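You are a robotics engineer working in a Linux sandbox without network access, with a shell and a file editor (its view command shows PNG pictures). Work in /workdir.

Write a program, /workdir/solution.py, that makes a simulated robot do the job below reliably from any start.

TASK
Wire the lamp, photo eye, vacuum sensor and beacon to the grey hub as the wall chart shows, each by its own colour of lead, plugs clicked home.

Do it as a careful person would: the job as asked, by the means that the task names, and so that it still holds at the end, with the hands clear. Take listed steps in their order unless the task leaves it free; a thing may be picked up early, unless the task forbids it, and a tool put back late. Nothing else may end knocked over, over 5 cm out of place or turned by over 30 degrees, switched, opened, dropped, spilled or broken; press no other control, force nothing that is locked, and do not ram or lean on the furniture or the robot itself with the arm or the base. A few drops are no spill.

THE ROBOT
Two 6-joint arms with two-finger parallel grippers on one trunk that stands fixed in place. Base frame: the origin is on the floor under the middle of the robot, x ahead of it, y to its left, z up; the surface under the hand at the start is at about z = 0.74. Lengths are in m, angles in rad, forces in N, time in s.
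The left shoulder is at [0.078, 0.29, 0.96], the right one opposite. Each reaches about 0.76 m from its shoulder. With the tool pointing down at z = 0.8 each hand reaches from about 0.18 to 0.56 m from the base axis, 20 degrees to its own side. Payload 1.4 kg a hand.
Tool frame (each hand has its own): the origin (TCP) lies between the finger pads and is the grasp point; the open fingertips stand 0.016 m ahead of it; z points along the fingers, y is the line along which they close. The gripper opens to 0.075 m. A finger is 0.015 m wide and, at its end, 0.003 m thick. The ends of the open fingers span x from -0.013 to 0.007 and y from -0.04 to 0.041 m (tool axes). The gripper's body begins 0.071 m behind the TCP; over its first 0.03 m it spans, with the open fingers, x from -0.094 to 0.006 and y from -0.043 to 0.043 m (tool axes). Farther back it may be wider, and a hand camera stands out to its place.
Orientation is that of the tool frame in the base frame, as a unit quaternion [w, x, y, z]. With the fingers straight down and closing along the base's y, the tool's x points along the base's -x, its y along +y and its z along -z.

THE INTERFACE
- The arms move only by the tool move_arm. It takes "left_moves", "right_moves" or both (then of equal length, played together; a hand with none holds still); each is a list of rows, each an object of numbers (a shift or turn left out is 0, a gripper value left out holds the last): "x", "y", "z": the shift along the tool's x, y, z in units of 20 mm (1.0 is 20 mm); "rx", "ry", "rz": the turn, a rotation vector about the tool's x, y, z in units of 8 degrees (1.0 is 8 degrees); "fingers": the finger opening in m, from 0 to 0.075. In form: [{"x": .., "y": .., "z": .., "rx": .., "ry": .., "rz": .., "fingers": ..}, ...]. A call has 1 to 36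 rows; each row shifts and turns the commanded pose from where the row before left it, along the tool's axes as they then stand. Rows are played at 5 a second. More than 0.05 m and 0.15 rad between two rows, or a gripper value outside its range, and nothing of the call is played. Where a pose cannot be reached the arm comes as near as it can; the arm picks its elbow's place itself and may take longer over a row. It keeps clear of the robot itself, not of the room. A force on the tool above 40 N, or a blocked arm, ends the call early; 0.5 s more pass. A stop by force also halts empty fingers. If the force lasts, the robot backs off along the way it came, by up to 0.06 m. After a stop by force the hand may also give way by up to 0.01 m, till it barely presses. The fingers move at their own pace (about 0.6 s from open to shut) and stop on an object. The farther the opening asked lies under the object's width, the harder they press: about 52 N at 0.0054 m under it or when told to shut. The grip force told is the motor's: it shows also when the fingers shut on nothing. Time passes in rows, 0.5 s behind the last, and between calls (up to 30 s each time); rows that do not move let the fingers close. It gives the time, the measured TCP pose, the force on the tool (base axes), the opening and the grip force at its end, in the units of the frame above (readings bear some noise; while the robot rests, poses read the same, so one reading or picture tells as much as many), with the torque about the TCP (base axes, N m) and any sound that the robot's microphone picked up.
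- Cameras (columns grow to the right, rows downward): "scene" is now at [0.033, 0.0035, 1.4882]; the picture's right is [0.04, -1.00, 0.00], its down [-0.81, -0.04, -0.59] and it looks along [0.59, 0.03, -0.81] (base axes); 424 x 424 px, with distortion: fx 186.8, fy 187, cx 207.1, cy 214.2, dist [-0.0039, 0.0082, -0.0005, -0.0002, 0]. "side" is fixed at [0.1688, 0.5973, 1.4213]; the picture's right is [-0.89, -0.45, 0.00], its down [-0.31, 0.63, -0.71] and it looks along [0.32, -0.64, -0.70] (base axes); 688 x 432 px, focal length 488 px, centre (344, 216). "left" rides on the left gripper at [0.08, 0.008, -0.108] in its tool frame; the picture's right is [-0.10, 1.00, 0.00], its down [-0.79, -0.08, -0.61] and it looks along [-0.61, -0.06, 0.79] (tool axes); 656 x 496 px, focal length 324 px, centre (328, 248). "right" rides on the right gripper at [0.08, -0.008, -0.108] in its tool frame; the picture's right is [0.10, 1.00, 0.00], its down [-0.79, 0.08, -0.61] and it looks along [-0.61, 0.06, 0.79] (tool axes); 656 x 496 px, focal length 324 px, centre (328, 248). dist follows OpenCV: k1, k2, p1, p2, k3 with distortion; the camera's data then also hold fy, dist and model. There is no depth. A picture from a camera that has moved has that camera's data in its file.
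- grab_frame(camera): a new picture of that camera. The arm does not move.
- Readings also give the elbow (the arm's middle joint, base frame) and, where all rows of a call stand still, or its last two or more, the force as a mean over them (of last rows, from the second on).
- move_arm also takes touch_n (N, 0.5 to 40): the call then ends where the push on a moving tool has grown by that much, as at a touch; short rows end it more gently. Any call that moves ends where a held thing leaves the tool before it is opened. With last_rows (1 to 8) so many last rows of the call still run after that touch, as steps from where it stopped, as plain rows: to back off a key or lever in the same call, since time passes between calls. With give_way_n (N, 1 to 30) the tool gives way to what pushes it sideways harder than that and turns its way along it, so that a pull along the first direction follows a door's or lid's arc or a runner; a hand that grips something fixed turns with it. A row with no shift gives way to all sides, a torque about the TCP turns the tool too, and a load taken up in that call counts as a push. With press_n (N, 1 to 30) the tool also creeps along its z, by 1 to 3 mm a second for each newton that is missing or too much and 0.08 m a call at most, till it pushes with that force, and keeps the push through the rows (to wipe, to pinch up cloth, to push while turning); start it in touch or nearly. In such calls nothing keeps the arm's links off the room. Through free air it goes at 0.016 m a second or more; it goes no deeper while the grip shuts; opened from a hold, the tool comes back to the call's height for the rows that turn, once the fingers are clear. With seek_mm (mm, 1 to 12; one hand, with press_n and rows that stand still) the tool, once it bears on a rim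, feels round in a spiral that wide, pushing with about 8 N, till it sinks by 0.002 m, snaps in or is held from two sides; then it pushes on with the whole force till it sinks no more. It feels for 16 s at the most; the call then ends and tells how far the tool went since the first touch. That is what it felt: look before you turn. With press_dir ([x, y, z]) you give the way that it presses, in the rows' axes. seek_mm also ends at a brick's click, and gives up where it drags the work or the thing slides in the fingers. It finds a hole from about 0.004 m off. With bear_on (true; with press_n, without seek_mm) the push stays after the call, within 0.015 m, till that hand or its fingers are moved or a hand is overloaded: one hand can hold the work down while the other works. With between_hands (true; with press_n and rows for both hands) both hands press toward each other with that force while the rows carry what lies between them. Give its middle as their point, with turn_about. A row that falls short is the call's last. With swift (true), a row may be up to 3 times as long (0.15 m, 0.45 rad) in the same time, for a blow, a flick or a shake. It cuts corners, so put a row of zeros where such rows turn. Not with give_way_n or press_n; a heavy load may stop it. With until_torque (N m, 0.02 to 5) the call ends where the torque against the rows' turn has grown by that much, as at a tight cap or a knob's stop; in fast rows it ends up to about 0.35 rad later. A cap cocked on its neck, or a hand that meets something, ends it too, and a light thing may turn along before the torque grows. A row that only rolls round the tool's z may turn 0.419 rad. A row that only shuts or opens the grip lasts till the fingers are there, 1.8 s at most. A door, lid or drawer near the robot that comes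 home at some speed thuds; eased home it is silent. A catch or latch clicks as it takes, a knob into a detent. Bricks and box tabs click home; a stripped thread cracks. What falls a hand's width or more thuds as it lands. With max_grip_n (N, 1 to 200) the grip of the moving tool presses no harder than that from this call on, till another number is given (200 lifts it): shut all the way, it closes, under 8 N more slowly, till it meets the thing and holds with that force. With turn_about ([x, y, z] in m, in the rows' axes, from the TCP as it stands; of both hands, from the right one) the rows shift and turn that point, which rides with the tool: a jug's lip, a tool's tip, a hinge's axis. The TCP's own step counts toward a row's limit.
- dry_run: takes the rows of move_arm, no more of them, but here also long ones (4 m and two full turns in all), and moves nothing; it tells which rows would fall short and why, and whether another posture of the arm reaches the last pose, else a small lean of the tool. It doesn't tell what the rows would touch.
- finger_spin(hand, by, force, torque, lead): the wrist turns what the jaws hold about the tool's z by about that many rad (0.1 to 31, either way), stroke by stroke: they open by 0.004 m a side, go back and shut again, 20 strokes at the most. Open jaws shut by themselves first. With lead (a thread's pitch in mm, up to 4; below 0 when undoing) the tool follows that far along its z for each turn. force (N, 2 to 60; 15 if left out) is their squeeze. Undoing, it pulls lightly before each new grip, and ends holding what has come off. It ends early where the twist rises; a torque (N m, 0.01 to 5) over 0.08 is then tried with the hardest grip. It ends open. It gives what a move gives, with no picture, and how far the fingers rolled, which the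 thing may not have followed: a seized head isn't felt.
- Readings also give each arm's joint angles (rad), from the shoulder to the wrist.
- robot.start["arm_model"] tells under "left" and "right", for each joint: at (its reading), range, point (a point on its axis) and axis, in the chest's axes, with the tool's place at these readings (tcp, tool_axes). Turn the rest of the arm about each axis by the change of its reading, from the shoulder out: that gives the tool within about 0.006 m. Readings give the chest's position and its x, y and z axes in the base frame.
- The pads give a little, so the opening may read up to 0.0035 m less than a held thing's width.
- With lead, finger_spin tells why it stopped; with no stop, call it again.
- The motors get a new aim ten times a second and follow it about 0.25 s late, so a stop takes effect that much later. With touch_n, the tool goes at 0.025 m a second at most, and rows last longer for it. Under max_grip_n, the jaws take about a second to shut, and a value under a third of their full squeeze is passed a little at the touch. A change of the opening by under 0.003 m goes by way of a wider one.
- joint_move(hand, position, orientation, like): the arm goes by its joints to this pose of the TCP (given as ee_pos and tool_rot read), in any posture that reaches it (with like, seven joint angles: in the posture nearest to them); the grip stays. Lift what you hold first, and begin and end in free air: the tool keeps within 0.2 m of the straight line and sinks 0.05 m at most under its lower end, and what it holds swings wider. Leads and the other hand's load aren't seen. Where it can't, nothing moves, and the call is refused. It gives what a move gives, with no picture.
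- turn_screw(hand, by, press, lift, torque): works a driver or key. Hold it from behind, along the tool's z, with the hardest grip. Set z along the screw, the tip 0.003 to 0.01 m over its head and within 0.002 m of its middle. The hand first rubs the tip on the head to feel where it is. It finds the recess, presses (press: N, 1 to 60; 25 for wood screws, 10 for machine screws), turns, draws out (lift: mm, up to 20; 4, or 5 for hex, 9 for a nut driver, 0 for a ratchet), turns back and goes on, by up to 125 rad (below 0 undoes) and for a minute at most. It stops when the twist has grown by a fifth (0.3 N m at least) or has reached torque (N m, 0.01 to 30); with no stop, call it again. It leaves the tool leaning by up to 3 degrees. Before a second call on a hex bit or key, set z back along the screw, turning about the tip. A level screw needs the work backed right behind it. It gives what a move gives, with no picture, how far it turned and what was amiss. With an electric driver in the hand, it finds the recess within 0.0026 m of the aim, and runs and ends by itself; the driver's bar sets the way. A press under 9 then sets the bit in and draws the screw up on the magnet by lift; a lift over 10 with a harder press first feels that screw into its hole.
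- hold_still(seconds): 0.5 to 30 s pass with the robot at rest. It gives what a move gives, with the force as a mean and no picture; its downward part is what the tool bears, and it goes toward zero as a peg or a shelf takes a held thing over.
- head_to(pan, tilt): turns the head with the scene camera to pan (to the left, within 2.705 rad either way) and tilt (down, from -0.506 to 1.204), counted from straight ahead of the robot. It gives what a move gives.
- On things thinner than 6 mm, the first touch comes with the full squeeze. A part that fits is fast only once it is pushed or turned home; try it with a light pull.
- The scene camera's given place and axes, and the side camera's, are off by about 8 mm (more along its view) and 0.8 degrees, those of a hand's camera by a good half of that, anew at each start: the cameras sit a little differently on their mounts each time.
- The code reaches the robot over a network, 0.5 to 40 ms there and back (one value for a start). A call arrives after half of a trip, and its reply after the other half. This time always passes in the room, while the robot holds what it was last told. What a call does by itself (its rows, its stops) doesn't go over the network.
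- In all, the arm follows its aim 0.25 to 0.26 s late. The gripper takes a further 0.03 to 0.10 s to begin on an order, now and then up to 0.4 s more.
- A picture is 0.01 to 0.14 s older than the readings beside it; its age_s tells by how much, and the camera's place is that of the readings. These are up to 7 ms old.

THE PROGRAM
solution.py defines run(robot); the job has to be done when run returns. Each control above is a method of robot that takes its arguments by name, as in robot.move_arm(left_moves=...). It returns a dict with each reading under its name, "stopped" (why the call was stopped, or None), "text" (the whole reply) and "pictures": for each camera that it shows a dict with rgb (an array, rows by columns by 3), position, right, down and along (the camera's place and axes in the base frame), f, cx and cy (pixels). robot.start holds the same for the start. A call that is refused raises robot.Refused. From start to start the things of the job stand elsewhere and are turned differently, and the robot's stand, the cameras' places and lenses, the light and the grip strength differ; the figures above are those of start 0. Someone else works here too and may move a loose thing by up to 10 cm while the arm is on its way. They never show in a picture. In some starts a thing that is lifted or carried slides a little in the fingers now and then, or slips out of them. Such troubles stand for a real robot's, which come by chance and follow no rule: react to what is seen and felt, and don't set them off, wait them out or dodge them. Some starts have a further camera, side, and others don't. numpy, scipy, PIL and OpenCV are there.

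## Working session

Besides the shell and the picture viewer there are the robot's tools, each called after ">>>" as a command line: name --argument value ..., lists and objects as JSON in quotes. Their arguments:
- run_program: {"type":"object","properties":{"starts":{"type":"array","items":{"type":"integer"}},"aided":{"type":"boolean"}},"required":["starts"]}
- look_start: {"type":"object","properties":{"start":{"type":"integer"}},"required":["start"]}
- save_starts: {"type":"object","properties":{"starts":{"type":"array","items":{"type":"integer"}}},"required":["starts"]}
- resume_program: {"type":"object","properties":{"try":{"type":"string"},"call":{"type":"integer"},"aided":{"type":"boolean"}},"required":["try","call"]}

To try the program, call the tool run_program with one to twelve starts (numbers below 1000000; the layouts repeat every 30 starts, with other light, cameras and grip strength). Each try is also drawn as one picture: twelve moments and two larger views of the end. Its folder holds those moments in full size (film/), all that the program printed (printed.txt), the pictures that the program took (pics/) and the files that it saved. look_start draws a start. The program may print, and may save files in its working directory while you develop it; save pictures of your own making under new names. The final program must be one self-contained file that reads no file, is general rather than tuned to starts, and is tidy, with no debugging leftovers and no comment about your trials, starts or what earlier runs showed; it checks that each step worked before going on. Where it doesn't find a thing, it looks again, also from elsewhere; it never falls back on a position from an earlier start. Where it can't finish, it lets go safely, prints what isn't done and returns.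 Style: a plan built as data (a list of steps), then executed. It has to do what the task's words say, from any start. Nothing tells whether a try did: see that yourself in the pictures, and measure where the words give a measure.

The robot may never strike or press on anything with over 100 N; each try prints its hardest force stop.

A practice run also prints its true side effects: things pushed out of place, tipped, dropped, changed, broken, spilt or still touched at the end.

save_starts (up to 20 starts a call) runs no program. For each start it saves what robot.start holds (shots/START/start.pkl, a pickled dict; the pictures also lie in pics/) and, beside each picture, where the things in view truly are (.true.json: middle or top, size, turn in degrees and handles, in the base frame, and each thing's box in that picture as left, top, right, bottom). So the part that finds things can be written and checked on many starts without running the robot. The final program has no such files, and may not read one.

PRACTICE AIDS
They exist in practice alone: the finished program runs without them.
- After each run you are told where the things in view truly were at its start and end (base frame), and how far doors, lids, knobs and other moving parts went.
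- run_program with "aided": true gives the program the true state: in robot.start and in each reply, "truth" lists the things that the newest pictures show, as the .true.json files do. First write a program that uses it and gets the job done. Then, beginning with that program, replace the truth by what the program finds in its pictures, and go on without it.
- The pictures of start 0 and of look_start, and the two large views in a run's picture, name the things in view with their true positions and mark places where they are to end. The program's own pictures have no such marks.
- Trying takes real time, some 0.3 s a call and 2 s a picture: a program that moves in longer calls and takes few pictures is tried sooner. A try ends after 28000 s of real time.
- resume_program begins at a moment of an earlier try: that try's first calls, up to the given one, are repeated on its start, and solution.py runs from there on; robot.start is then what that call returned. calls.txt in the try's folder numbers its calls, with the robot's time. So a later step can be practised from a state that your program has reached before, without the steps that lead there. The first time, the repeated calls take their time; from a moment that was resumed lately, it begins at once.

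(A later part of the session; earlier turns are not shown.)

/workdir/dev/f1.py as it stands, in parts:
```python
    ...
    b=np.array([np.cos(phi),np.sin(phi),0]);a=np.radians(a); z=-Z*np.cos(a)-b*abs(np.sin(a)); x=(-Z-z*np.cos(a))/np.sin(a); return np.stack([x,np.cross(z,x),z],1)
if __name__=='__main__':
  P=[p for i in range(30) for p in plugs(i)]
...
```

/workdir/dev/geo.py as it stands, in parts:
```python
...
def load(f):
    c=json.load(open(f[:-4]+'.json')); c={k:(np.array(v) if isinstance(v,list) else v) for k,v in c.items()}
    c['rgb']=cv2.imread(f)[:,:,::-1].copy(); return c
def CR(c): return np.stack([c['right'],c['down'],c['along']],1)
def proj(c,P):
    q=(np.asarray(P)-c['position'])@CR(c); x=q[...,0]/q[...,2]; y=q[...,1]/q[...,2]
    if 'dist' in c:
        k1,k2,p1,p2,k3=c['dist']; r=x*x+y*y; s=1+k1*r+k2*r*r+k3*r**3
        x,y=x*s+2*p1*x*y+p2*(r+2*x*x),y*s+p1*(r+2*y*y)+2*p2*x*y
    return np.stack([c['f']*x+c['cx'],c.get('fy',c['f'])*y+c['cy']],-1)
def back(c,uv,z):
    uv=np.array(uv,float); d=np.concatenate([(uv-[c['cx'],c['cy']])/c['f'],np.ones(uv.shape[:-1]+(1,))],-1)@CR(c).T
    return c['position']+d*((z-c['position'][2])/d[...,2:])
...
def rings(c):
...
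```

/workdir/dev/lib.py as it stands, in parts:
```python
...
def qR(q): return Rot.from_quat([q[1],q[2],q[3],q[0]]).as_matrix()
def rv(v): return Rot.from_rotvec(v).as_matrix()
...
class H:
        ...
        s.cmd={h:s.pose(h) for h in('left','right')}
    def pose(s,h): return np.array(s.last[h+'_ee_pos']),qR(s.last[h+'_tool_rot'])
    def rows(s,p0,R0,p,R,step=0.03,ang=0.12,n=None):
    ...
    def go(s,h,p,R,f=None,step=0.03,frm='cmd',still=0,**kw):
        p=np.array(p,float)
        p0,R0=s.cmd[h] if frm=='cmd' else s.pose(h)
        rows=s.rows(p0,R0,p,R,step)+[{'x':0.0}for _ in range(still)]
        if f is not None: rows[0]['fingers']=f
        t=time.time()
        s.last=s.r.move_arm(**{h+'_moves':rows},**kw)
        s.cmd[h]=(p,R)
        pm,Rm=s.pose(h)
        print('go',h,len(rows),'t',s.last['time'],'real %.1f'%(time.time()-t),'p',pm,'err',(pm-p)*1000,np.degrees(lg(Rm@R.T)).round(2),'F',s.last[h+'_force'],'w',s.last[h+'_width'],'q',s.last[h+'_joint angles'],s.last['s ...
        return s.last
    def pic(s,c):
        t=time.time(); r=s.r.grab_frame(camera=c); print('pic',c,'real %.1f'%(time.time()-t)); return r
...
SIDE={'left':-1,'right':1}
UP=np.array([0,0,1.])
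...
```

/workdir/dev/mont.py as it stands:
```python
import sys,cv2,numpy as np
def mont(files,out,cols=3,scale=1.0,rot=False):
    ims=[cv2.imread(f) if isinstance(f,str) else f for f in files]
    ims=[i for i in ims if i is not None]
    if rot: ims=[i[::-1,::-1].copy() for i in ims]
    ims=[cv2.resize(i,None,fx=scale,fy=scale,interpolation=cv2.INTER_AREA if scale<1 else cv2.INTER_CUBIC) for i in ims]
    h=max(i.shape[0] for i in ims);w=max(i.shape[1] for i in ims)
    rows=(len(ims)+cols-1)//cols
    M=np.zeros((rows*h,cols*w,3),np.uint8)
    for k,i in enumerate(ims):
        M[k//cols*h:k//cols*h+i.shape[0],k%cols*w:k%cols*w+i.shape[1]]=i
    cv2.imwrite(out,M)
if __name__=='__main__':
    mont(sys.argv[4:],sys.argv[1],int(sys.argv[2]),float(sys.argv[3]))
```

View /workdir/pics/m1.png

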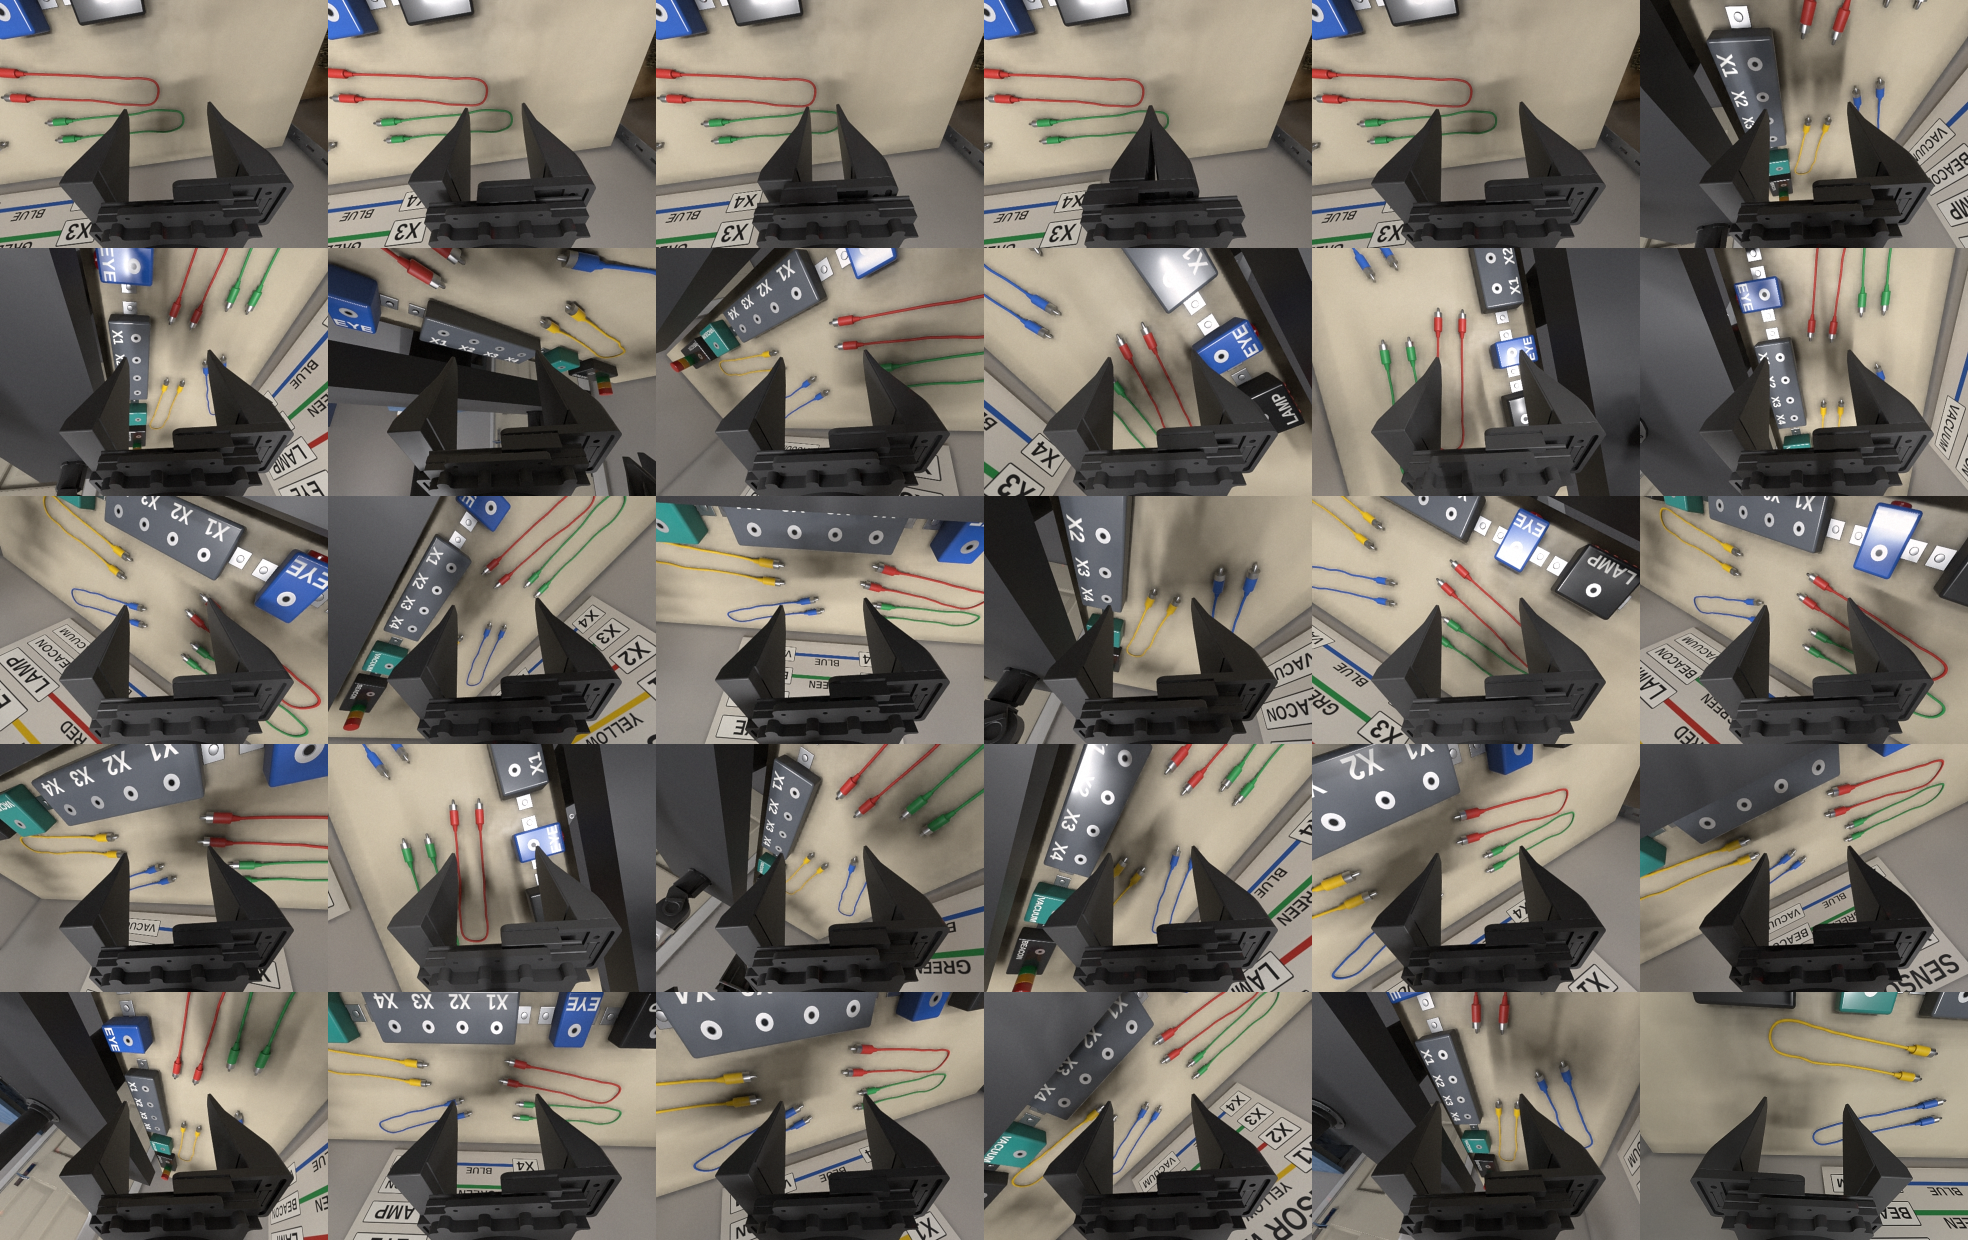

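```bash
cd /workdir; cat > dev/fing.py <<'E'
import sys;sys.path.insert(0,'dev')
from geo import *
from lib import *
from scipy import ndimage as ndi
from scipy.sparse import lil_matrix
items=[]
for i in range(30):
    s=pickle.load(open(f'shots/{i}/start.pkl','rb'))
    for h in SIDE: items.append(((i,h),s['pictures'][h],s))
allv=list(items)
for i in (0,1,13):
    for d in pickle.load(open(f'runs/004_start{i}/calib.pkl','rb')):
        (items if d['tag']=='f' else allv).append(((i,d['hand']),d['pic'],d['read']))
M={}
for h in SIDE:
    t=[];R=[]
    for k,c,s in allv:
        if k[1]==h:
            Rt=qR(s[h+'_tool_rot']); t.append(Rt.T@(c['position']-s[h+'_ee_pos'])); R.append(Rt.T@CR(c))
    M[h]=(np.mean(t,0),Rot.from_matrix(R).mean().as_matrix()); print(h,M[h][0].round(5),np.std(t,0),M[h][1].round(4))
F0=np.array([(0.006, 0.020, -0.048),(0.006, 0.006, -0.008),(0.006, 0.002, 0.016),(0.006, 0, 0.016),(-0.006, 0, 0.016),(-0.045, 0.001, -0.022)])
SEG=[(0,1,10),(1,2,8),(2,3,2),(3,4,5),(4,5,12)]
def pts(F,w):
    P=[];T=[]
    for sg in (1,-1):
        G=F*[1,sg,1]+[0,sg*w/2,0]
        for a,b,n in SEG:
            for t in (np.arange(n)+1)/(n+1): P.append(G[a]+t*(G[b]-G[a])); T.append(sg*(G[b]-G[a])/np.linalg.norm(G[b]-G[a]))
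    return np.array(P),np.array(T)
def pr(h,x,P):
    q=(P-M[h][0]-x[:3])@(rv(x[3:])@M[h][1]); return q[:,:2]/q[:,2:]*324.3+[327.5,247.5]
def nrm(h,x,P,T):
    u=pr(h,x,P); t=pr(h,x,P+1e-4*T)-u; t/=np.linalg.norm(t,axis=1,keepdims=True); return u,np.c_[-t[:,1],t[:,0]]
def edges(g,u,n,r):
    s=np.arange(-r,r+.01,.5); Q=u[:,None]+n[:,None]*s[None,:,None]
    v=ndi.map_coordinates(g,[Q[...,1],Q[...,0]],order=1,mode='nearest'); d=ndi.gaussian_filter1d(v,1.6,axis=1,order=1)
    k=np.clip(d.argmax(1),1,len(s)-2); i=np.arange(len(k)); a,b,c=d[i,k-1],d[i,k],d[i,k+1]
    return u+n*(s[k]+.5*np.clip(.5*(a-c)/(a-2*b+c-1e-9),-1,1))[:,None],b>3
keys=sorted({k for k,_,_ in items}); X={k:np.zeros(6) for k in keys}; F=F0.copy()
G=[c['rgb'].astype(np.float32).mean(2) for _,c,_ in items]
sig=np.array([.004]*3+[.008]*3)
for outer in range(3):
    O=[]
    for (k,c,s),g in zip(items,G):
        h=k[1];w=s[h+'_width'];P,T=pts(F,w);x=X[k]
        for r in ((30,15,8,4) if outer<2 else (4,3)):
            u,n=nrm(h,x,P,T); e,ok=edges(g,u,n,r)
            x=least_squares(lambda x:np.r_[((pr(h,x,P)-e)*n).sum(1)*ok/(r/8),x/sig],x,loss='cauchy',x_scale=sig).x
        X[k]=x;O.append((e,n,ok))
    def res(z):
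        F=z[:18].reshape(6,3); r=[((F-F0)/[[.001,.01,.001],[.001,.01,.01],[.001,.01,.0002],[.003,.001,.0002],[.01,.001,.0002],[.001,.003,.01]]).ravel()]
        cache={}
        for (k,c,s),(e,n,ok) in zip(items,O):
            j=keys.index(k);w=s[k[1]+'_width']
            if w not in cache: cache[w]=pts(F,w)[0]
            r.append(((pr(k[1],z[18+6*j:24+6*j],cache[w])-e)*n).sum(1)*ok/0.3)
        return np.concatenate(r+[(z[18:].reshape(-1,6)/sig).ravel()])
    z=np.r_[F.ravel(),np.concatenate([X[k] for k in keys])]
    for it in range(6):
        r=res(z); J=np.zeros((len(r),len(z)))
        for j in range(18): d=z.copy();d[j]+=1e-6;J[:,j]=(res(d)-r)/1e-6
        own=np.r_[np.full(18,-1),np.concatenate([np.full(74,keys.index(k)) for k,_,_ in items]),np.repeat(np.arange(len(keys)),6)]
        for j in range(6):
            d=z.copy();d[18+j::6]+=1e-6;c_=(res(d)-r)/1e-6; i=np.where(own>=0)[0]; J[i,18+6*own[i]+j]=c_[i]
        W=1/(1+r*r/4);W[:18]=1;W[-6*len(keys):]=1
        z=z-np.linalg.solve(J.T@(J*W[:,None]),J.T@(r*W))
    F=z[:18].reshape(6,3);Z=z[18:].reshape(-1,6);X=dict(zip(keys,Z));r=res(z)[18:-6*len(keys)].reshape(-1,74)*.3
    print((F*1000).round(2),'mean',Z.mean(0)*1000,'sd',Z.std(0)*1000,'med res',np.median(abs(r)))
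print(np.median(r,0).round(2)); print(np.sort(np.median(abs(r),1))[-8:], abs(Z).max(0))
pickle.dump((F,M,X),open('dev/fing.pkl','wb'))
E
time python3 dev/fing.py
```

```text
left [ 0.0798  0.008  -0.1085] [0.0005 0.0004 0.0002] [[-0.0975 -0.7868 -0.6094]
 [ 0.9952 -0.0773 -0.0595]
 [-0.0003 -0.6123  0.7906]]
right [ 0.0796 -0.0077 -0.1072] [0.0004 0.0003 0.0005] [[ 0.0977 -0.7868 -0.6095]
 [ 0.9952  0.0772  0.0599]
 [-0.0001 -0.6124  0.7905]]
[[  7.44  18.59 -43.67]
 [  5.94   7.22 -12.92]
 [  5.21   2.6   16.29]
 [  4.27   0.25  16.16]
 [ -7.64  -0.09  15.21]
 [-41.97   1.36 -25.57]] mean [-0.9066 -0.4706  1.1461  1.007   0.3959  0.1273] sd [4.5063 2.6933 4.5734 6.0128 4.8154 4.3275] med res 0.11355950506215365
[[  7.42  17.52 -41.16]
 [  5.95   7.11 -12.12]
 [  5.4    2.55  16.3 ]
 [  4.23   0.2   16.22]
 [ -7.66  -0.09  15.04]
 [-42.5    1.36 -26.34]] mean [-0.8151 -0.4527  1.1956  1.08    0.4945  0.2178] sd [4.514  2.6731 4.57   5.7029 4.7625 4.0033] med res 0.10639135119694337
[[  7.84  20.18 -48.41]
 [  6.15   7.03 -12.26]
 [  5.43   2.56  16.46]
 [  4.23   0.19  16.37]
 [ -7.81  -0.09  15.  ]
 [-43.32   1.4  -27.36]] mean [-0.7689 -0.4596  1.2903  1.031   0.5538  0.1991] sd [4.5099 2.6766 4.5781 5.7608 4.7922 3.968 ] med res 0.10419397774632869
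[ 0.01  0.    0.01 -0.    0.01  0.   -0.    0.02  0.    0.    0.    0.04  0.    0.01  0.01  0.01  0.    0.03 -0.    0.    0.03 -0.01 -0.03 -0.08  0.18  0.6   0.27 -0.   -0.26 -0.25 -0.21 -0.14 -0.05
  0.02  0.05  0.13  0.24  0.   -0.    0.    0.    0.03  0.01  0.01  0.01  0.01 -0.    0.03  0.    0.01  0.    0.   -0.01  0.   -0.01  0.    0.    0.04 -0.01 -0.06 -0.05  0.15  0.62  0.28 -0.   -0.33
 -0.33 -0.26 -0.13 -0.04 -0.    0.05  0.1   0.21]
[0.3122 0.3609 0.3626 0.3871 0.6921 0.7077 0.7353 0.7719] [0.0128 0.0074 0.0101 0.0149 0.0116 0.0101]
real	0m7.134s
user	0m8.670s
sys	0m0.614s
```

```bash
cd /workdir; python3 - <<'E'
import re
s=open('dev/fing.py').read()
s=s.replace("(-0.006, 0, 0.016),(-0.045, 0.001, -0.022)]","(-0.006, 0, 0.016),(-0.015,0,0.006),(-0.045, 0.001, -0.028)]").replace("(4,5,12)]","(4,5,4),(5,6,8)]").replace("[.01,.001,.0002],[.001,.003,.01]]","[.01,.001,.0002],[.002,.0005,.01],[.001,.003,.01]]").replace("reshape(6,3)","reshape(7,3)").replace("24+6*j","27+6*j")
s=re.sub(r'\b18\b','21',s)
open('dev/fing.py','w').write(s)
E
python3 dev/fing.py | tail -12
python3 - <<'E'
import sys;sys.path.insert(0,'dev')
from geo import *
for i in range(30):
  for cam in ('left','right'):
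    c=load(f'shots/{i}/pics/000_{cam}.png'); r=rings(c)
    if len(r)<6: continue
    P=back(c,r[:,:2],0.77); P=P[np.argsort(-P[:,1])]; d=np.linalg.norm(np.diff(P,axis=0),axis=1); k=np.where(d<0.06)[0]
    if len(k)!=3: continue
    hub=P[k[0]:k[0]+4]; u=hub[0]-hub[3]; L=np.linalg.norm(u);u/=L
    print(i,cam,hub.mean(0)[:2].round(3),round(np.degrees(np.arctan2(-u[0],u[1]))),((P-hub.mean(0))@u*144/L).round(0),((P-hub.mean(0))@[u[1],-u[0],0]*144/L).round(0))
E
```

```text
 [-43.33   1.68 -27.  ]] mean [-0.5252 -0.4543  1.008   1.0777  0.2734  0.2103] sd [4.5454 2.701  4.5608 5.3321 4.6399 3.9541] med res 0.08034929227995577
[[  7.89  20.76 -49.62]
 [  6.21   7.09 -12.27]
 [  5.62   2.54  16.24]
 [  4.67   0.12  15.75]
 [ -5.53   0.14  15.91]
 [-17.84   0.05   1.78]
 [-43.72   1.69 -27.39]] mean [-0.5694 -0.4668  1.1272  1.0076  0.2685  0.1566] sd [4.5359 2.6991 4.5614 5.4716 4.5996 4.0176] med res 0.07502878626894835
[ 0.    0.01  0.01  0.    0.01  0.01  0.    0.01  0.01  0.01  0.    0.04  0.    0.01  0.03  0.02 -0.    0.02  0.    0.    0.    0.    0.   -0.    0.    0.    0.    0.    0.03  0.03  0.    0.    0.
  0.    0.    0.    0.   -0.    0.01  0.02  0.    0.03  0.02  0.01  0.02  0.01  0.    0.03  0.    0.01  0.    0.   -0.01  0.   -0.02  0.    0.    0.01 -0.03 -0.01  0.    0.    0.01 -0.   -0.01  0.
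 -0.02  0.    0.    0.02  0.   -0.    0.   -0.02]
[0.2252 0.2355 0.2442 0.4424 0.6539 0.7193 0.7503 0.7867] [0.0127 0.0074 0.01   0.0144 0.0117 0.0112]
0 left [0.331 0.023] 2 [ 298.  181.   72.   24.  -24.  -72. -185.] [ 3.  3. -0.  0. -0. -0.  1.]
0 right [0.325 0.022] 2 [  72.   24.  -24.  -72. -184. -298.] [ 0. -0. -0.  0.  1. -0.]
2 left [0.383 0.059] -2 [ 289.  178.   72.   24.  -24.  -72. -188.] [ 3.  3.  0.  0. -0.  0.  1.]
2 right [0.364 0.057] 7 [ 180.   72.   24.  -24.  -72. -188. -309.] [ 5. -0.  0. -0. -0.  2. -1.]
3 left [0.261 0.067] -2 [287. 177.  72.  24. -24. -72.] [ 1.  1. -0.  0.  0. -0.]
4 left [ 0.335 -0.036] 2 [292. 178.  72.  24. -24. -72.] [ 3.  2. -0.  0.  0. -0.]
4 right [ 0.317 -0.037] 4 [ 182.   72.   24.  -24.  -72. -187. -304.] [ 3. -0.  0.  0. -0.  1. -1.]
6 right [0.279 0.144] 0 [  72.   24.  -24.  -72. -179. -284.] [-0.  0.  0. -0.  1. -1.]
7 left [0.279 0.028] 1 [ 298.  181.   72.   24.  -24.  -72. -184.] [ 1.  1. -0.  0. -0. -0.  1.]
7 right [0.282 0.039] -3 [ 189.   72.   24.  -24.  -72. -180. -286.] [ 2. -0.  0.  0. -0.  1. -0.]
8 left [ 0.296 -0.013] -5 [303. 182.  72.  24. -24. -72.] [ 3.  3. -0.  0.  0. -0.]
8 right [ 0.324 -0.012] -2 [ 190.   72.   24.  -24.  -72. -180. -285.] [ 3.  0. -0.  0.  0.  1. -1.]
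9 left [ 0.326 -0.026] -2 [296. 180.  72.  24. -24. -72.] [ 3.  3. -0.  0.  0. -0.]
9 right [ 0.33  -0.024] -1 [ 186.   72.   24.  -24.  -72. -183. -294.] [ 3. -0.  0.  0. -0.  2. -0.]
10 left [0.437 0.134] 3 [ 302.  182.   72.   24.  -24.  -72. -183.] [ 4.  4.  0. -0.  0.  0.  2.]
11 right [0.232 0.091] -1 [  72.   24.  -24.  -72. -179. -283.] [ 0.  0. -0.  0.  0. -0.]
12 left [0.282 0.071] 2 [294. 179.  72.  24. -24. -72.] [ 1.  1. -0.  0. -0. -0.]
13 left [ 0.319 -0.05 ] -1 [284. 175.  72.  24. -24. -72.] [ 2.  2. -0.  0.  0. -0.]
13 right [ 0.326 -0.024] -2 [  72.   24.  -24.  -72. -181. -290.] [ 0.  0. -0.  0.  1. -0.]
14 left [0.367 0.073] -1 [ 294.  180.   72.   24.  -24.  -72. -186.] [ 3.  3. -0. -0.  0. -0.  1.]
14 right [0.378 0.067] 3 [ 183.   72.   24.  -24.  -72. -186. -304.] [ 5. -0.  0. -0. -0.  3. -1.]
15 left [0.325 0.073] -2 [302. 182.  72.  24. -24. -72.] [ 2.  2.  0. -0.  0.  0.]
16 left [0.322 0.024] -2 [ 297.  181.   72.   24.  -24.  -72. -184.] [ 3.  3.  0.  0. -0.  0.  1.]
17 right [0.231 0.059] 0 [  72.   24.  -24.  -72. -184. -297.] [ 0. -0. -0.  0.  1. -0.]
18 left [0.319 0.031] -2 [ 300.  181.   72.   24.  -24.  -72. -183.] [ 3.  3. -0.  0.  0. -0.  1.]
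18 right [0.327 0.028] 0 [  72.   24.  -24.  -72. -181. -290.] [-0.  0.  0. -0.  1. -0.]
19 left [ 0.372 -0.032] 0 [ 290.  178.   72.   24.  -24.  -72. -188.] [ 3.  4. -0.  0. -0. -0.  2.]
19 right [ 0.387 -0.027] -2 [  72.   24.  -24.  -72. -182. -292.] [ 0.  0. -0.  0.  1. -1.]
20 left [0.332 0.011] 0 [288. 176.  72.  24. -24. -72.] [ 2.  2.  0.  0. -0.  0.]
20 right [ 0.322 -0.003] -5 [ 183.   72.   24.  -24.  -72. -186. -304.] [ 2.  0. -0. -0.  0.  1. -1.]
21 right [0.279 0.027] -4 [  72.   24.  -24.  -72. -183. -298.] [-0.  0.  0. -0.  1. -0.]
22 left [0.373 0.012] 0 [ 286.  177.   72.   24.  -24.  -72. -189.] [ 4.  4.  0. -0. -0.  0.  2.]
22 right [0.388 0.012] -5 [ 186.   72.   24.  -24.  -72. -185. -301.] [ 4. -0. -0.  0. -0.  2. -1.]
23 left [0.323 0.064] -2 [292. 178.  72.  24. -24. -72.] [ 2.  2.  0. -0. -0.  0.]
23 right [0.317 0.052] -2 [ 183.   72.   24.  -24.  -72. -186. -302.] [ 4. -0.  0. -0. -0.  2. -1.]
24 left [0.359 0.12 ] -1 [ 293.  180.   72.   24.  -24.  -72. -186.] [ 3.  3.  0.  0. -0.  0.  1.]
24 right [0.384 0.113] 1 [  72.   24.  -24.  -72. -186. -306.] [-0.  0.  0. -0.  2. -1.]
25 left [0.398 0.114] 1 [ 295.  180.   72.   24.  -24.  -72. -185.] [ 2.  2. -0.  0.  0. -0.  2.]
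25 right [0.383 0.125] -4 [ 189.   72.   24.  -24.  -72. -181. -291.] [ 4. -0.  0.  0. -0.  2. -1.]
26 left [ 0.253 -0.014] -3 [302. 182.  72.  24. -24. -72.] [ 1.  1.  0. -0. -0.  0.]
26 right [ 0.274 -0.041] 3 [ 183.   72.   24.  -24.  -72. -185. -300.] [ 1. -0. -0.  0. -0.  1. -0.]
27 left [0.326 0.049] 2 [278. 173.  72.  24. -24. -72.] [ 2.  2.  0.  0. -0.  0.]
27 right [0.306 0.04 ] 4 [ 179.   71.   25.  -23.  -73. -190. -314.] [ 4. -0.  0.  0. -0.  2. -1.]
```

```bash
cd /workdir; cat > dev/vis.py <<'E'
import cv2
from scipy import ndimage as ndi
from scipy.optimize import least_squares
MOUNT={'left':(np.array([0.0798,0.008,-0.108]),Rot.from_matrix([[-0.0975,-0.7868,-0.6094],[0.9952,-0.0773,-0.0597],[0,-0.6124,0.7906]]).as_matrix()),
 'right':(np.array([0.0798,-0.008,-0.108]),Rot.from_matrix([[0.0975,-0.7868,-0.6094],[0.9952,0.0773,0.0597],[0,-0.6124,0.7906]]).as_matrix())}
FINGER=np.array([[7.9,20.8,-49.6],[6.2,7.1,-12.3],[5.6,2.55,16.25],[4.7,0.12,15.75],[-5.5,0.14,15.9],[-17.8,0.05,1.8],[-43.7,1.7,-27.4]])/1000
def unit(v): return v/np.linalg.norm(v,axis=-1,keepdims=True)
class View:
    def __init__(s,rgb,f,t,R):
        s.rgb=rgb.astype(np.float32); s.f=f; s.c=(np.array(rgb.shape[1::-1])-1)/2; s.t=t; s.R=R; s.free=np.ones(rgb.shape[:2],np.uint8); s.ch={}
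    def proj(s,P):
        q=(P-s.t)@s.R; return q[...,:2]/np.maximum(q[...,2:],1e-3)*s.f+s.c
    def ray(s,uv):
        uv=np.asarray(uv,float); return unit(np.concatenate([(uv-s.c)/s.f,np.ones(uv.shape[:-1]+(1,))],-1)@s.R.T)
    def back(s,uv,z):
        d=s.ray(uv); return s.t+d*((z-s.t[2])/d[...,2:])
    def depth(s,P): return (P-s.t)@s.R[:,2]
    def chan(s,n):
        if n not in s.ch:
            r,g,b=np.moveaxis(s.rgb,2,0)
            s.ch[n]={'grey':lambda:(r+g+b)/3,'white':lambda:np.minimum(r,g),'red':lambda:r-1.25*g,'green':lambda:g-np.maximum(r,b),'blue':lambda:b-1.1*g,'yellow':lambda:np.minimum(r,g)-1.35*b}[n]()
        return s.ch[n]
def sample(im,uv,order=1): return ndi.map_coordinates(im,[uv[...,1],uv[...,0]],order=order,mode='constant')
def edges(im,u,n,r):
    s=np.arange(-r-1,r+1.01,.5); v=sample(im,u[:,None]+n[:,None]*s[:,None]); d=-ndi.gaussian_filter1d(v,1.6,axis=1,order=1,mode='nearest')
    k=d[:,1:-1].argmax(1)+1; i=np.arange(len(k)); a,b,c=d[i,k-1],d[i,k],d[i,k+1]
    return u+n*(s[k]+.5*np.clip(.5*(a-c)/(a-2*b+c-1e-9),-1,1))[:,None],b*((b>=a)&(b>=c))
def solve(fun,x,n=3,robust=0,eps=1e-6):
    for _ in range(n):
        r=fun(x); J=np.stack([(fun(x+e)-r)/eps for e in np.eye(len(x))*eps],1); w=np.ones(len(r)); w[:robust]=1/(1+r[:robust]**2/4)
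        Hs=J.T@(J*w[:,None]); x=x-np.linalg.solve(Hs,J.T@(r*w))
    return x,Hs
def normals(v,P,T):
    u=v.proj(P); t=unit(v.proj(P+1e-4*T)-u); return u,np.c_[-t[:,1],t[:,0]]
def finger_pts(w):
    P=[];T=[]
    for sg in (1,-1):
        G=FINGER*[1,sg,1]+[0,sg*w/2,0]
        for a,b,n in zip(G,G[1:],(10,8,2,5,4,8)):
            P+=list(np.linspace(a,b,n+2)[1:-1]); T+=[sg*unit(b-a)]*n
    return np.array(P),np.array(T)
def fit_mount(hand,shots):
    t0,R0=MOUNT[hand]; x=np.zeros(6); sig=np.array([.0045]*3+[.005]*3)
    V=[(View(p['rgb'],p['f'],t0,R0),*finger_pts(w)) for p,w in shots]
    def put(x):
        R=rv(x[3:])@R0
        for v,_,_ in V: v.t,v.R=t0+x[:3],R
    for r in (40,25,15,8,4,3):
        put(x); O=[]
        for v,P,T in V:
            u,n=normals(v,P,T); e,s=edges(-v.chan('grey'),u,n,r); O.append((v,P,e,n*(s>2)[:,None]))
        def f(x): put(x); return np.concatenate([((v.proj(P)-e)*n).sum(1)/(r/10) for v,P,e,n in O]+[x/sig])
        x,_=solve(f,x,4,-6)
    res=f(x)[:-6]
    return V[0][0].t,V[0][0].R,np.mean((abs(res)<2)&(res!=0))
def hand_mask(v,p,R,w,grow=2):
    m=np.ones(v.rgb.shape[:2],np.uint8)
    F=np.vstack([FINGER,[[.008,.024,-.07],[.008,0.003,-.07],[-.08,.002,-.05],[-.08,.02,-.07],[.006,0.001,-.012]]])
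    for sg in(1,-1):
        G=F*[1,sg,1]+[0,sg*w/2,0]
        for ix in([1,2,3,4,5,11],[0,1,5,6,7,8,9,10,11]): cv2.fillConvexPoly(m,cv2.convexHull(np.round(v.proj(p+G[ix]@R.T)).astype(np.int32)),0)
    B=np.array([[x,y,z] for x in(.008,-.09) for y in(-.052,.052) for z in(-.056,-.1)])
    cv2.fillConvexPoly(m,cv2.convexHull(np.round(v.proj(p+B@R.T)).astype(np.int32)),0)
    return cv2.erode(m,np.ones((2*grow+1,)*2,np.uint8),borderValue=0)
RING=0.0085
CIRC=np.array([[np.cos(a),np.sin(a),0] for a in np.arange(36)*np.pi/18])
def fit_ring(v,c,reach=(4,2)):
    c0=c
    for r in reach:
        u,n=normals(v,c+RING*CIRC,np.cross(UP,CIRC)); e,s=edges(v.chan('white'),u,n,r); ok=(s>max(2,0.3*np.median(s)))&(sample(v.free,e,0)>0)
        f=lambda x:np.r_[((v.proj(x+RING*CIRC)-e)*n).sum(1)[ok]/(r/8),(x-c0)/0.02]
        c,_=solve(f,c,3,-3)
    res=f(c)[:-3]*r/8
    return c,(abs(res)<0.5).sum()/len(CIRC)
# plug: s measured from body middle toward the tip
BODY_R,HALF,TIP=0.007,0.012,0.029
PROFILE=np.array([[-0.035,.002],[-0.0231,.002],[-0.023,.0032],[-0.0121,.005],[-0.012,BODY_R],[0.012,BODY_R]])
def covers(v,c,a,uv):
    d=v.ray(uv); t=np.linalg.norm(c-v.t)+np.linspace(-.035,.035,71); Q=v.t-c+d[:,None]*t[:,None]; s=Q@a
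    return ((Q*Q).sum(-1)-s*s<np.interp(s,*PROFILE.T,left=0,right=0)**2).any(1)
def plug_outline(v,c,a):
    e=v.t-c; e1=e-a*(e@a); D=np.linalg.norm(e1); e1/=D; e2=np.cross(a,e1)
    lim=np.arccos(min(BODY_R/D,1)); rows=[]
    for sg in(1,-1):
        rows+=[(s,BODY_R,sg*lim,0) for s in np.linspace(-.0105,.0105,8)]+[(s,np.interp(s,*PROFILE.T),sg*lim,0) for s in np.linspace(-.022,-.014,4)]
    arc=np.linspace(-1,1,9)
    rows+=[(HALF,BODY_R,t,1) for t in arc*lim*.8]+[(-HALF,BODY_R,t,-1) for t in (np.pi+arc*1.3 if e@a<-HALF else arc*lim*.85)]
    s,r,t,k=np.array(rows).T[...,None]; rad=np.cos(t)*e1+np.sin(t)*e2; P=c+s*a+r*rad
    u,n=normals(v,P,np.where(k==0,a,np.cross(a,rad))); out=v.proj(P+1e-4*np.where(k==0,rad,k*a))-u
    return u,n*np.sign((n*out).sum(1))[:,None]
def fit_plug(views,colour,c,a,sc=(.01,.01,.01),sa=.3,reach=(5,3,2),extra=None):
    c0,a0=c,a; x=np.zeros(6); get=lambda x:(c0+x[:3],unit(a0+x[3:]))
    for r in reach:
        O=[];tot=0
        for v in views:
            u,n=plug_outline(v,*get(x)); e,s=edges(v.chan(colour),u,n,r)
            vis=~covers(v,*get(x),u+1.5*n)&(sample(v.free,u-2*n,0)>0); tot+=vis.sum(); O.append((v,e,n,vis&(s>1.2)))
        f=lambda x:np.concatenate([((plug_outline(v,*get(x))[0]-e)*n).sum(1)[ok]/(r/5) for v,e,n,ok in O]+[x[:3]/sc,x[3:]/sa])
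        x,Hs=solve(f,x,2,-6)
    res=f(x)[:-6]*r/5
    return *get(x),(abs(res)<1).sum()/max(tot,30),res
E
cat dev/lib.py dev/vis.py > dev/lv.py
cat > dev/obs.py <<'E'
import sys;sys.path.insert(0,'dev')
from lv import *
import geo
def truth_plugs(T):
    out=[]
    for t in T:
        if 'lead' in t['name']: cs=np.array(t['corners'])
        elif 'plug' in t['name']:
            c=np.array(t['centre']); q=cs[np.argmin(np.linalg.norm(cs-c,axis=1))]; u=unit(c-q); out.append((t['name'].split()[0],c-0.003*u,u))
    return out
HH={'r':(2,8,120),'y':(24,6,140),'g':(66,12,80),'b':(110,8,110)}
if __name__=='__main__':
 for i,hub in ((0,(0.327,0.022)),(1,(0.236,-0.012)),(13,(0.325,-0.035))):
    D=pickle.load(open(f'runs/004_start{i}/calib.pkl','rb')); PL=truth_plugs(geo.json.load(open(f'shots/{i}/pics/000_side.true.json'))['things']); assert len(PL)==8
    S=np.array([[hub[0],hub[1]+y,0.77 if abs(y)<.1 else .775] for y in(.292,.181,.072,.024,-.024,-.072,-.184,-.294)])
    M={h:fit_mount(h,[(d['pic'],d['read'][h+'_width']) for d in D if d['hand']==h and d['tag']=='f']) for h in SIDE}
    print(i,[(M[h][0]-MOUNT[h][0],M[h][2]) for h in M]); out=[]; ims=[]
    for d in D:
        if d['tag']!='v': continue
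        h=d['hand'];pic=d['pic']; R=Rot.from_matrix(geo.CR(pic)).as_matrix()@MOUNT[h][1].T; p=pic['position']-R@MOUNT[h][0]
        v=View(pic['rgb'],pic['f'],p+R@M[h][0],R@M[h][1]); v.free=hand_mask(v,p,R,0.075); t0,R0=v.t,v.R
        hsv=cv2.cvtColor(cv2.GaussianBlur(pic['rgb'],(0,0),.8),cv2.COLOR_RGB2HSV).astype(int); cand=[]
        rg=geo.rings(pic)
        for P in S: cand.append(rg[:,:2] if len(rg) else np.zeros((1,2))-999)
        for n,P,u in PL:
            n=n[0];r=v.f*0.007/max(v.depth(P),.02); m=((np.abs((hsv[...,0]-HH[n][0]+90)%180-90)<HH[n][1])&(hsv[...,1]>HH[n][2])&(hsv[...,2]>35)).astype(np.uint8)
            N,L,st,ce=cv2.connectedComponentsWithStats((cv2.distanceTransform(m,cv2.DIST_L2,5)>0.8*r).astype(np.uint8)); ce[0]=-999; cand.append(ce)
        W=np.vstack([S,[q[1] for q in PL]]); best=None
        for trial in range(25):
            x=np.r_[0,0,0,np.random.randn(3)*.04*(trial>0)]
            def put(x): v.t=t0+x[:3]; v.R=rv(x[3:])@R0
            for sc in(10,5,3,1.5):
                put(x);u=v.proj(W); m=np.array([c[np.argmin(np.linalg.norm(c-a,axis=1))] for c,a in zip(cand,u)]); ok=np.linalg.norm(m-u,axis=1)<4*sc
                def f(x): put(x); return np.r_[((v.proj(W)-m)[ok]/sc).ravel(),x/([.01]*3+[.05]*3)]
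                x,_=solve(f,x,2,-6)
            sc=np.exp(-((v.proj(W)-m)**2).sum(1)/30).sum()-0.02*(f(x)[-6:]**2).sum()
            if best is None or sc>best[0]: best=(sc,x,m,ok)
        put(best[1]); ob=[]; im=pic['rgb'].copy()
        for k,P in enumerate(S):
            c,q=fit_ring(v,v.back(best[2][k],P[2]) if best[3][k] else P)
            if q>0.75: ob.append((k,(c-v.t)@v.R,None)); [cv2.circle(im,tuple(np.round(a).astype(int)),1,(255,0,255),-1) for a in v.proj(c+RING*CIRC)]
        for k,(n,P,u) in enumerate(PL):
            if not best[3][8+k]: continue
            c,a,q,res=fit_plug([v],n,P,u,sc=(.005,.005,.002),sa=np.array([.2,.2,.02]))
            if q>0.8 and len(res)>30: ob.append((8+k,(c-v.t)@v.R,a@v.R)); [cv2.circle(im,tuple(np.round(a).astype(int)),1,(255,0,255),-1) for a in plug_outline(v,c,a)[0]]
        out.append(dict(d,p=p,R=R,mount=M[h],ob=ob)); ims.append(im[:,:,::-1]*(0.7+0.3*v.free[...,None]))
    print([len(o['ob']) for o in out]); pickle.dump((out,W,PL),open(f'dev/obs{i}.pkl','wb'))
 from mont import mont; mont([i.astype(np.uint8) for i in ims[::8]],'pics/m1.png',3)
E
time python3 dev/obs.py
```

```text
0 [(array([-0.0021,  0.0003,  0.0016]), np.float64(0.7594594594594595)), (array([ 0.0017, -0.0022, -0.0019]), np.float64(0.7702702702702703))]
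[2, 5, 4, 7, 4, 7, 3, 2, 6, 8, 7, 6, 6, 7, 4, 5, 4, 5, 4, 3, 5, 3, 6, 8, 5, 4, 5, 5, 5, 7, 6, 6, 7, 4, 4, 8, 6, 7, 5, 5, 5, 5, 6, 6, 10, 4, 5, 3]
1 [(array([ 0.0027, -0.0027, -0.0061]), np.float64(0.7702702702702703)), (array([ 0.0073, -0.0026, -0.0074]), np.float64(0.754054054054054))]
[0, 3, 4, 0, 1, 1, 2, 1, 5, 1, 0, 1, 2, 0, 3, 3, 0, 0, 1, 8, 1, 1, 0, 5, 4, 5, 0, 0, 8, 0, 2, 2, 5, 5, 2, 0, 1, 0, 0, 6, 6, 4, 1, 4, 7, 4, 2, 1]
13 [(array([-0.0055,  0.0029,  0.0046]), np.float64(0.7594594594594595)), (array([ 0.0016, -0.0003, -0.0017]), np.float64(0.7648648648648648))]
[6, 4, 9, 8, 1, 5, 8, 7, 6, 5, 8, 3, 3, 7, 5, 8, 6, 4, 3, 6, 5, 4, 7, 7, 4, 5, 6, 9, 4, 5, 4, 7, 5, 7, 7, 5, 6, 5, 8, 7, 7, 7, 5, 8, 6, 3, 4, 6]
real	0m24.484s
user	0m24.528s
sys	0m0.993s
```

View /workdir/pics/m1.png

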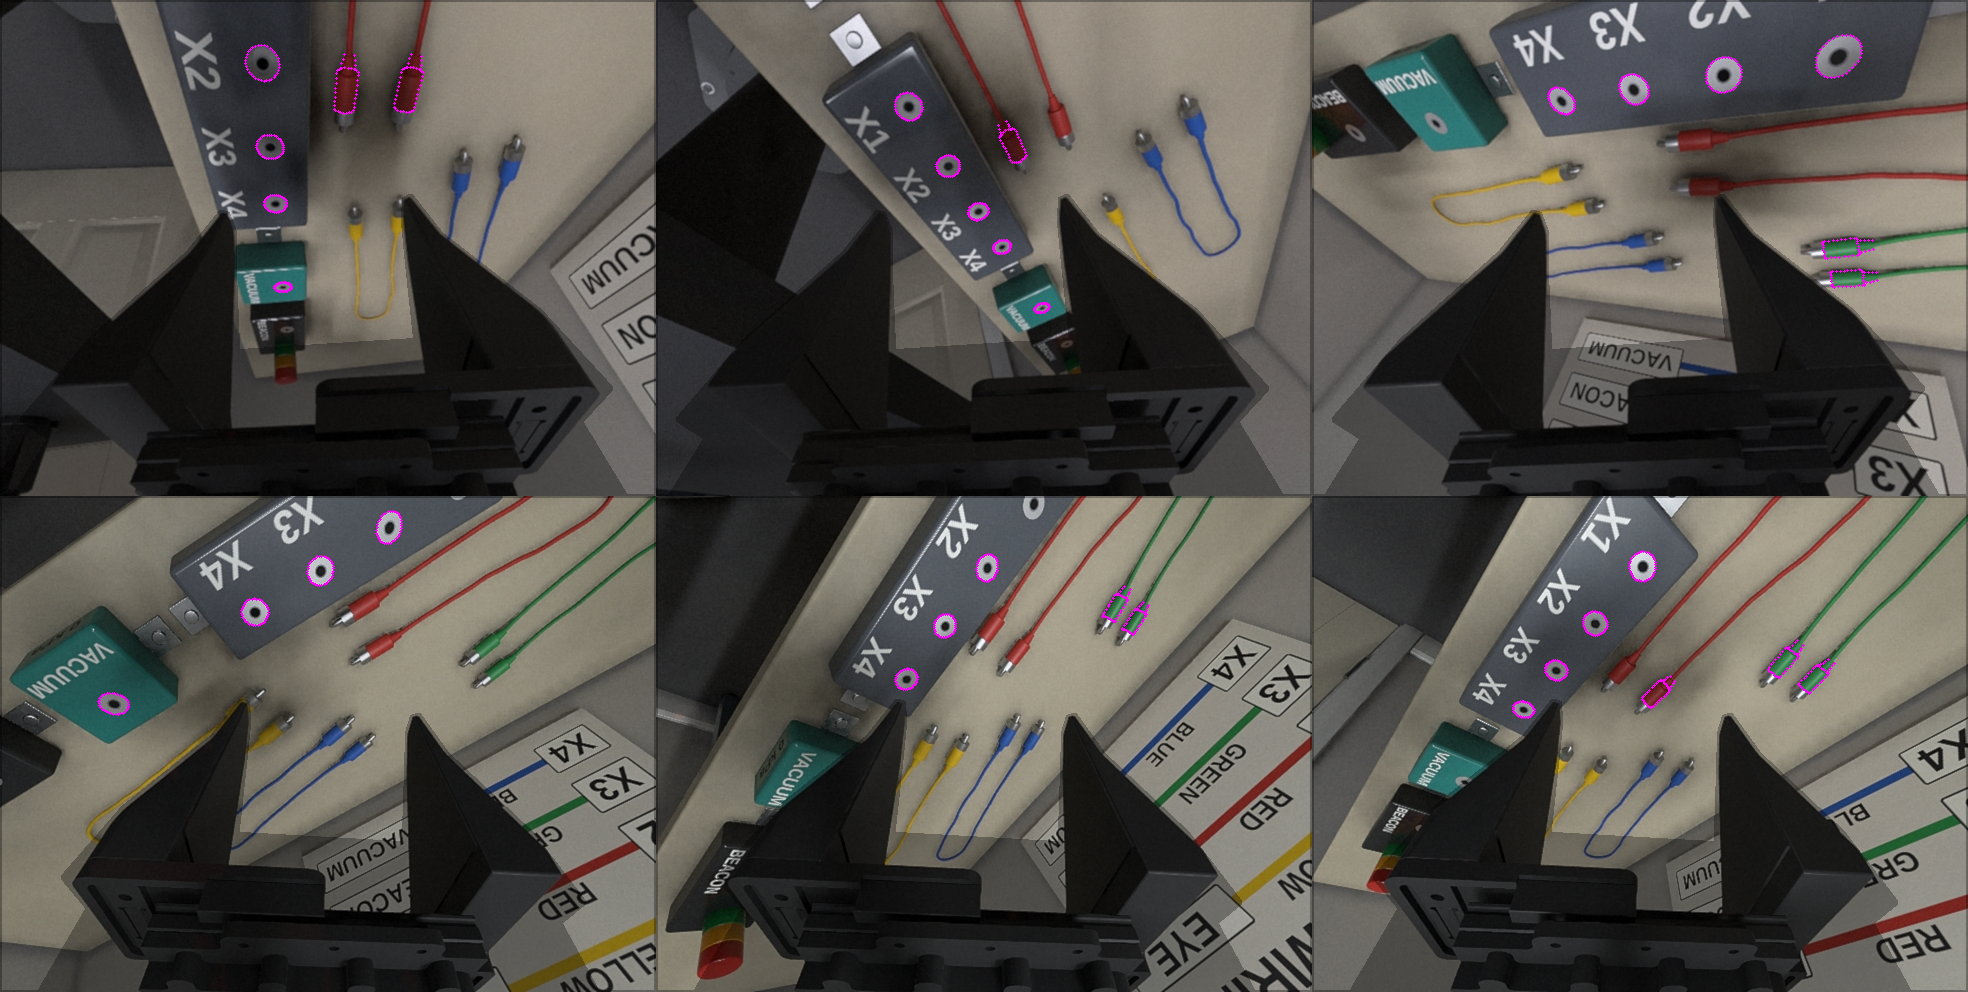

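```bash
cd /workdir; cat > dev/prof.py <<'E'
import sys;sys.path.insert(0,'dev')
from lv import *
import geo
from mont import mont
ims=[];RR={}
for i in (0,13):
    out,W,PL=pickle.load(open(f'dev/obs{i}.pkl','rb'))
    for o in out:
        v=View(o['pic']['rgb'],324.3,np.zeros(3),np.eye(3))
        for k,c,a in o['ob']:
            if a is None: continue
            col=PL[k-8][0];u,n=plug_outline(v,c,a); e,s=edges(v.chan(col),u,n,3); r=((e-u)*n).sum(1)*c[2]/v.f*1000; r[covers(v,c,a,u+1.5*n)]=np.nan
            RR.setdefault((col,bool(a@c>0)),[]).append(r)
            if c[2]<0.17:
                m=np.round(v.proj(c)).astype(int); im=cv2.getRectSubPix(o['pic']['rgb'][:,:,::-1].copy(),(121,121),tuple(map(float,m))); im=cv2.resize(im,None,fx=4,fy=4,interpolation=cv2.INTER_CUBIC)
                for p,q in zip(u,e): cv2.circle(im,tuple(((p-m+60.5)*4).astype(int)),1,(255,0,255),-1); cv2.circle(im,tuple(((q-m+60.5)*4).astype(int)),1,(255,255,0),-1)
                cv2.circle(im,tuple(((v.proj(c+TIP*a)-m+60.5)*4).astype(int)),2,(0,0,255),-1)
                ims.append(im)
for k in sorted(RR): print(k,len(RR[k]),np.nanmedian(RR[k],0).round(1)[12:])
mont(ims[::max(1,len(ims)//8)][:8],'pics/m1.png',4)
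E
python3 dev/prof.py 2>/dev/null; python3 - <<'E'
import sys;sys.path.insert(0,'dev')
from geo import *
for cam in ('left','right'):
    c=load(f'shots/1/pics/000_{cam}.png'); r=rings(c); print(back(c,r[:,:2],0.77))
E
```

```text
('blue', False) 16 [-0.5 -0.4 -0.3 -0.3 -0.3 -0.3 -0.3 -0.5 -0.3 -0.5 -0.5 -0.5  0.1 -0.4 -0.4 -0.1 -0.  -0.2 -0.2 -0.2  0.6 -1.1 -0.7 -0.3  nan  nan  nan -0.2 -0.7 -1.2]
('blue', True) 12 [-0.1 -0.  -0.1 -0.1 -0.1 -0.1 -0.2 -0.4 -0.6 -0.7 -0.6 -0.8 -0.6 -0.3 -0.1  0.  -0.  -0.1 -0.1 -0.2 -0.5 -1.1 -0.9  nan  nan  nan  nan  nan -1.1 -1.3]
('green', False) 22 [-0.1  0.   0.1  0.1  0.   0.   0.1 -0.  -0.8 -0.6 -0.6 -0.6  0.1 -0.1 -0.2 -0.4 -0.3 -0.1  0.  -0.4 -0.2 -1.  -0.8  0.1  nan  nan  nan  0.3 -0.5 -0.9]
('green', True) 30 [-0.2  0.1  0.2  0.1  0.1  0.1  0.1  0.  -1.2 -0.5 -0.5 -0.6 -0.4 -0.1 -0.1 -0.2 -0.3  0.   0.1 -0.2 -0.5 -1.1 -0.9  0.7  nan  nan  nan  0.1 -1.1 -1.5]
('red', False) 7 [-0.5 -0.3 -0.3 -0.2 -0.2 -0.1 -0.1  0.1 -1.1 -0.9 -0.9 -0.8  0.1 -0.4 -0.2 -0.  -0.1 -0.1 -0.1 -0.4 -0.1 -1.  -0.6 -0.1  nan  nan  nan  0.  -0.6 -0.9]
('red', True) 32 [-0.3 -0.1 -0.1 -0.1 -0.1 -0.1 -0.1 -0.1 -1.1 -0.7 -0.7 -0.8 -0.3 -0.2 -0.1 -0.1 -0.3 -0.1 -0.  -0.2 -0.4 -1.4 -1.2 -0.4  nan  nan  nan -0.5 -1.1 -1.3]
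('yellow', False) 5 [-0.3 -0.4 -0.4 -0.4 -0.5 -0.5 -0.5  1.2 -0.2 -0.3 -0.5 -0.2 -0.4 -0.5 -0.2  nan  nan  nan -0.1 -0.2  1.2 -0.7 -0.5 -0.   nan  nan  nan  0.  -0.4 -0.8]
('yellow', True) 4 [-0.9 -0.4 -0.4 -0.4 -0.3 -0.2 -0.4 -0.2 -0.6 -0.7 -0.8 -0.9 -0.4 -0.3 -0.1 -0.1  0.3  0.1 -0.2 -0.4 -0.6 -1.7 -1.6 -0.8  nan  nan  nan  nan -1.4 -1.7]
[[ 0.2352 -0.0923  0.77  ]
 [ 0.233  -0.0374  0.77  ]]
[[ 0.2383 -0.009   0.77  ]
 [ 0.2356  0.0388  0.77  ]]
```

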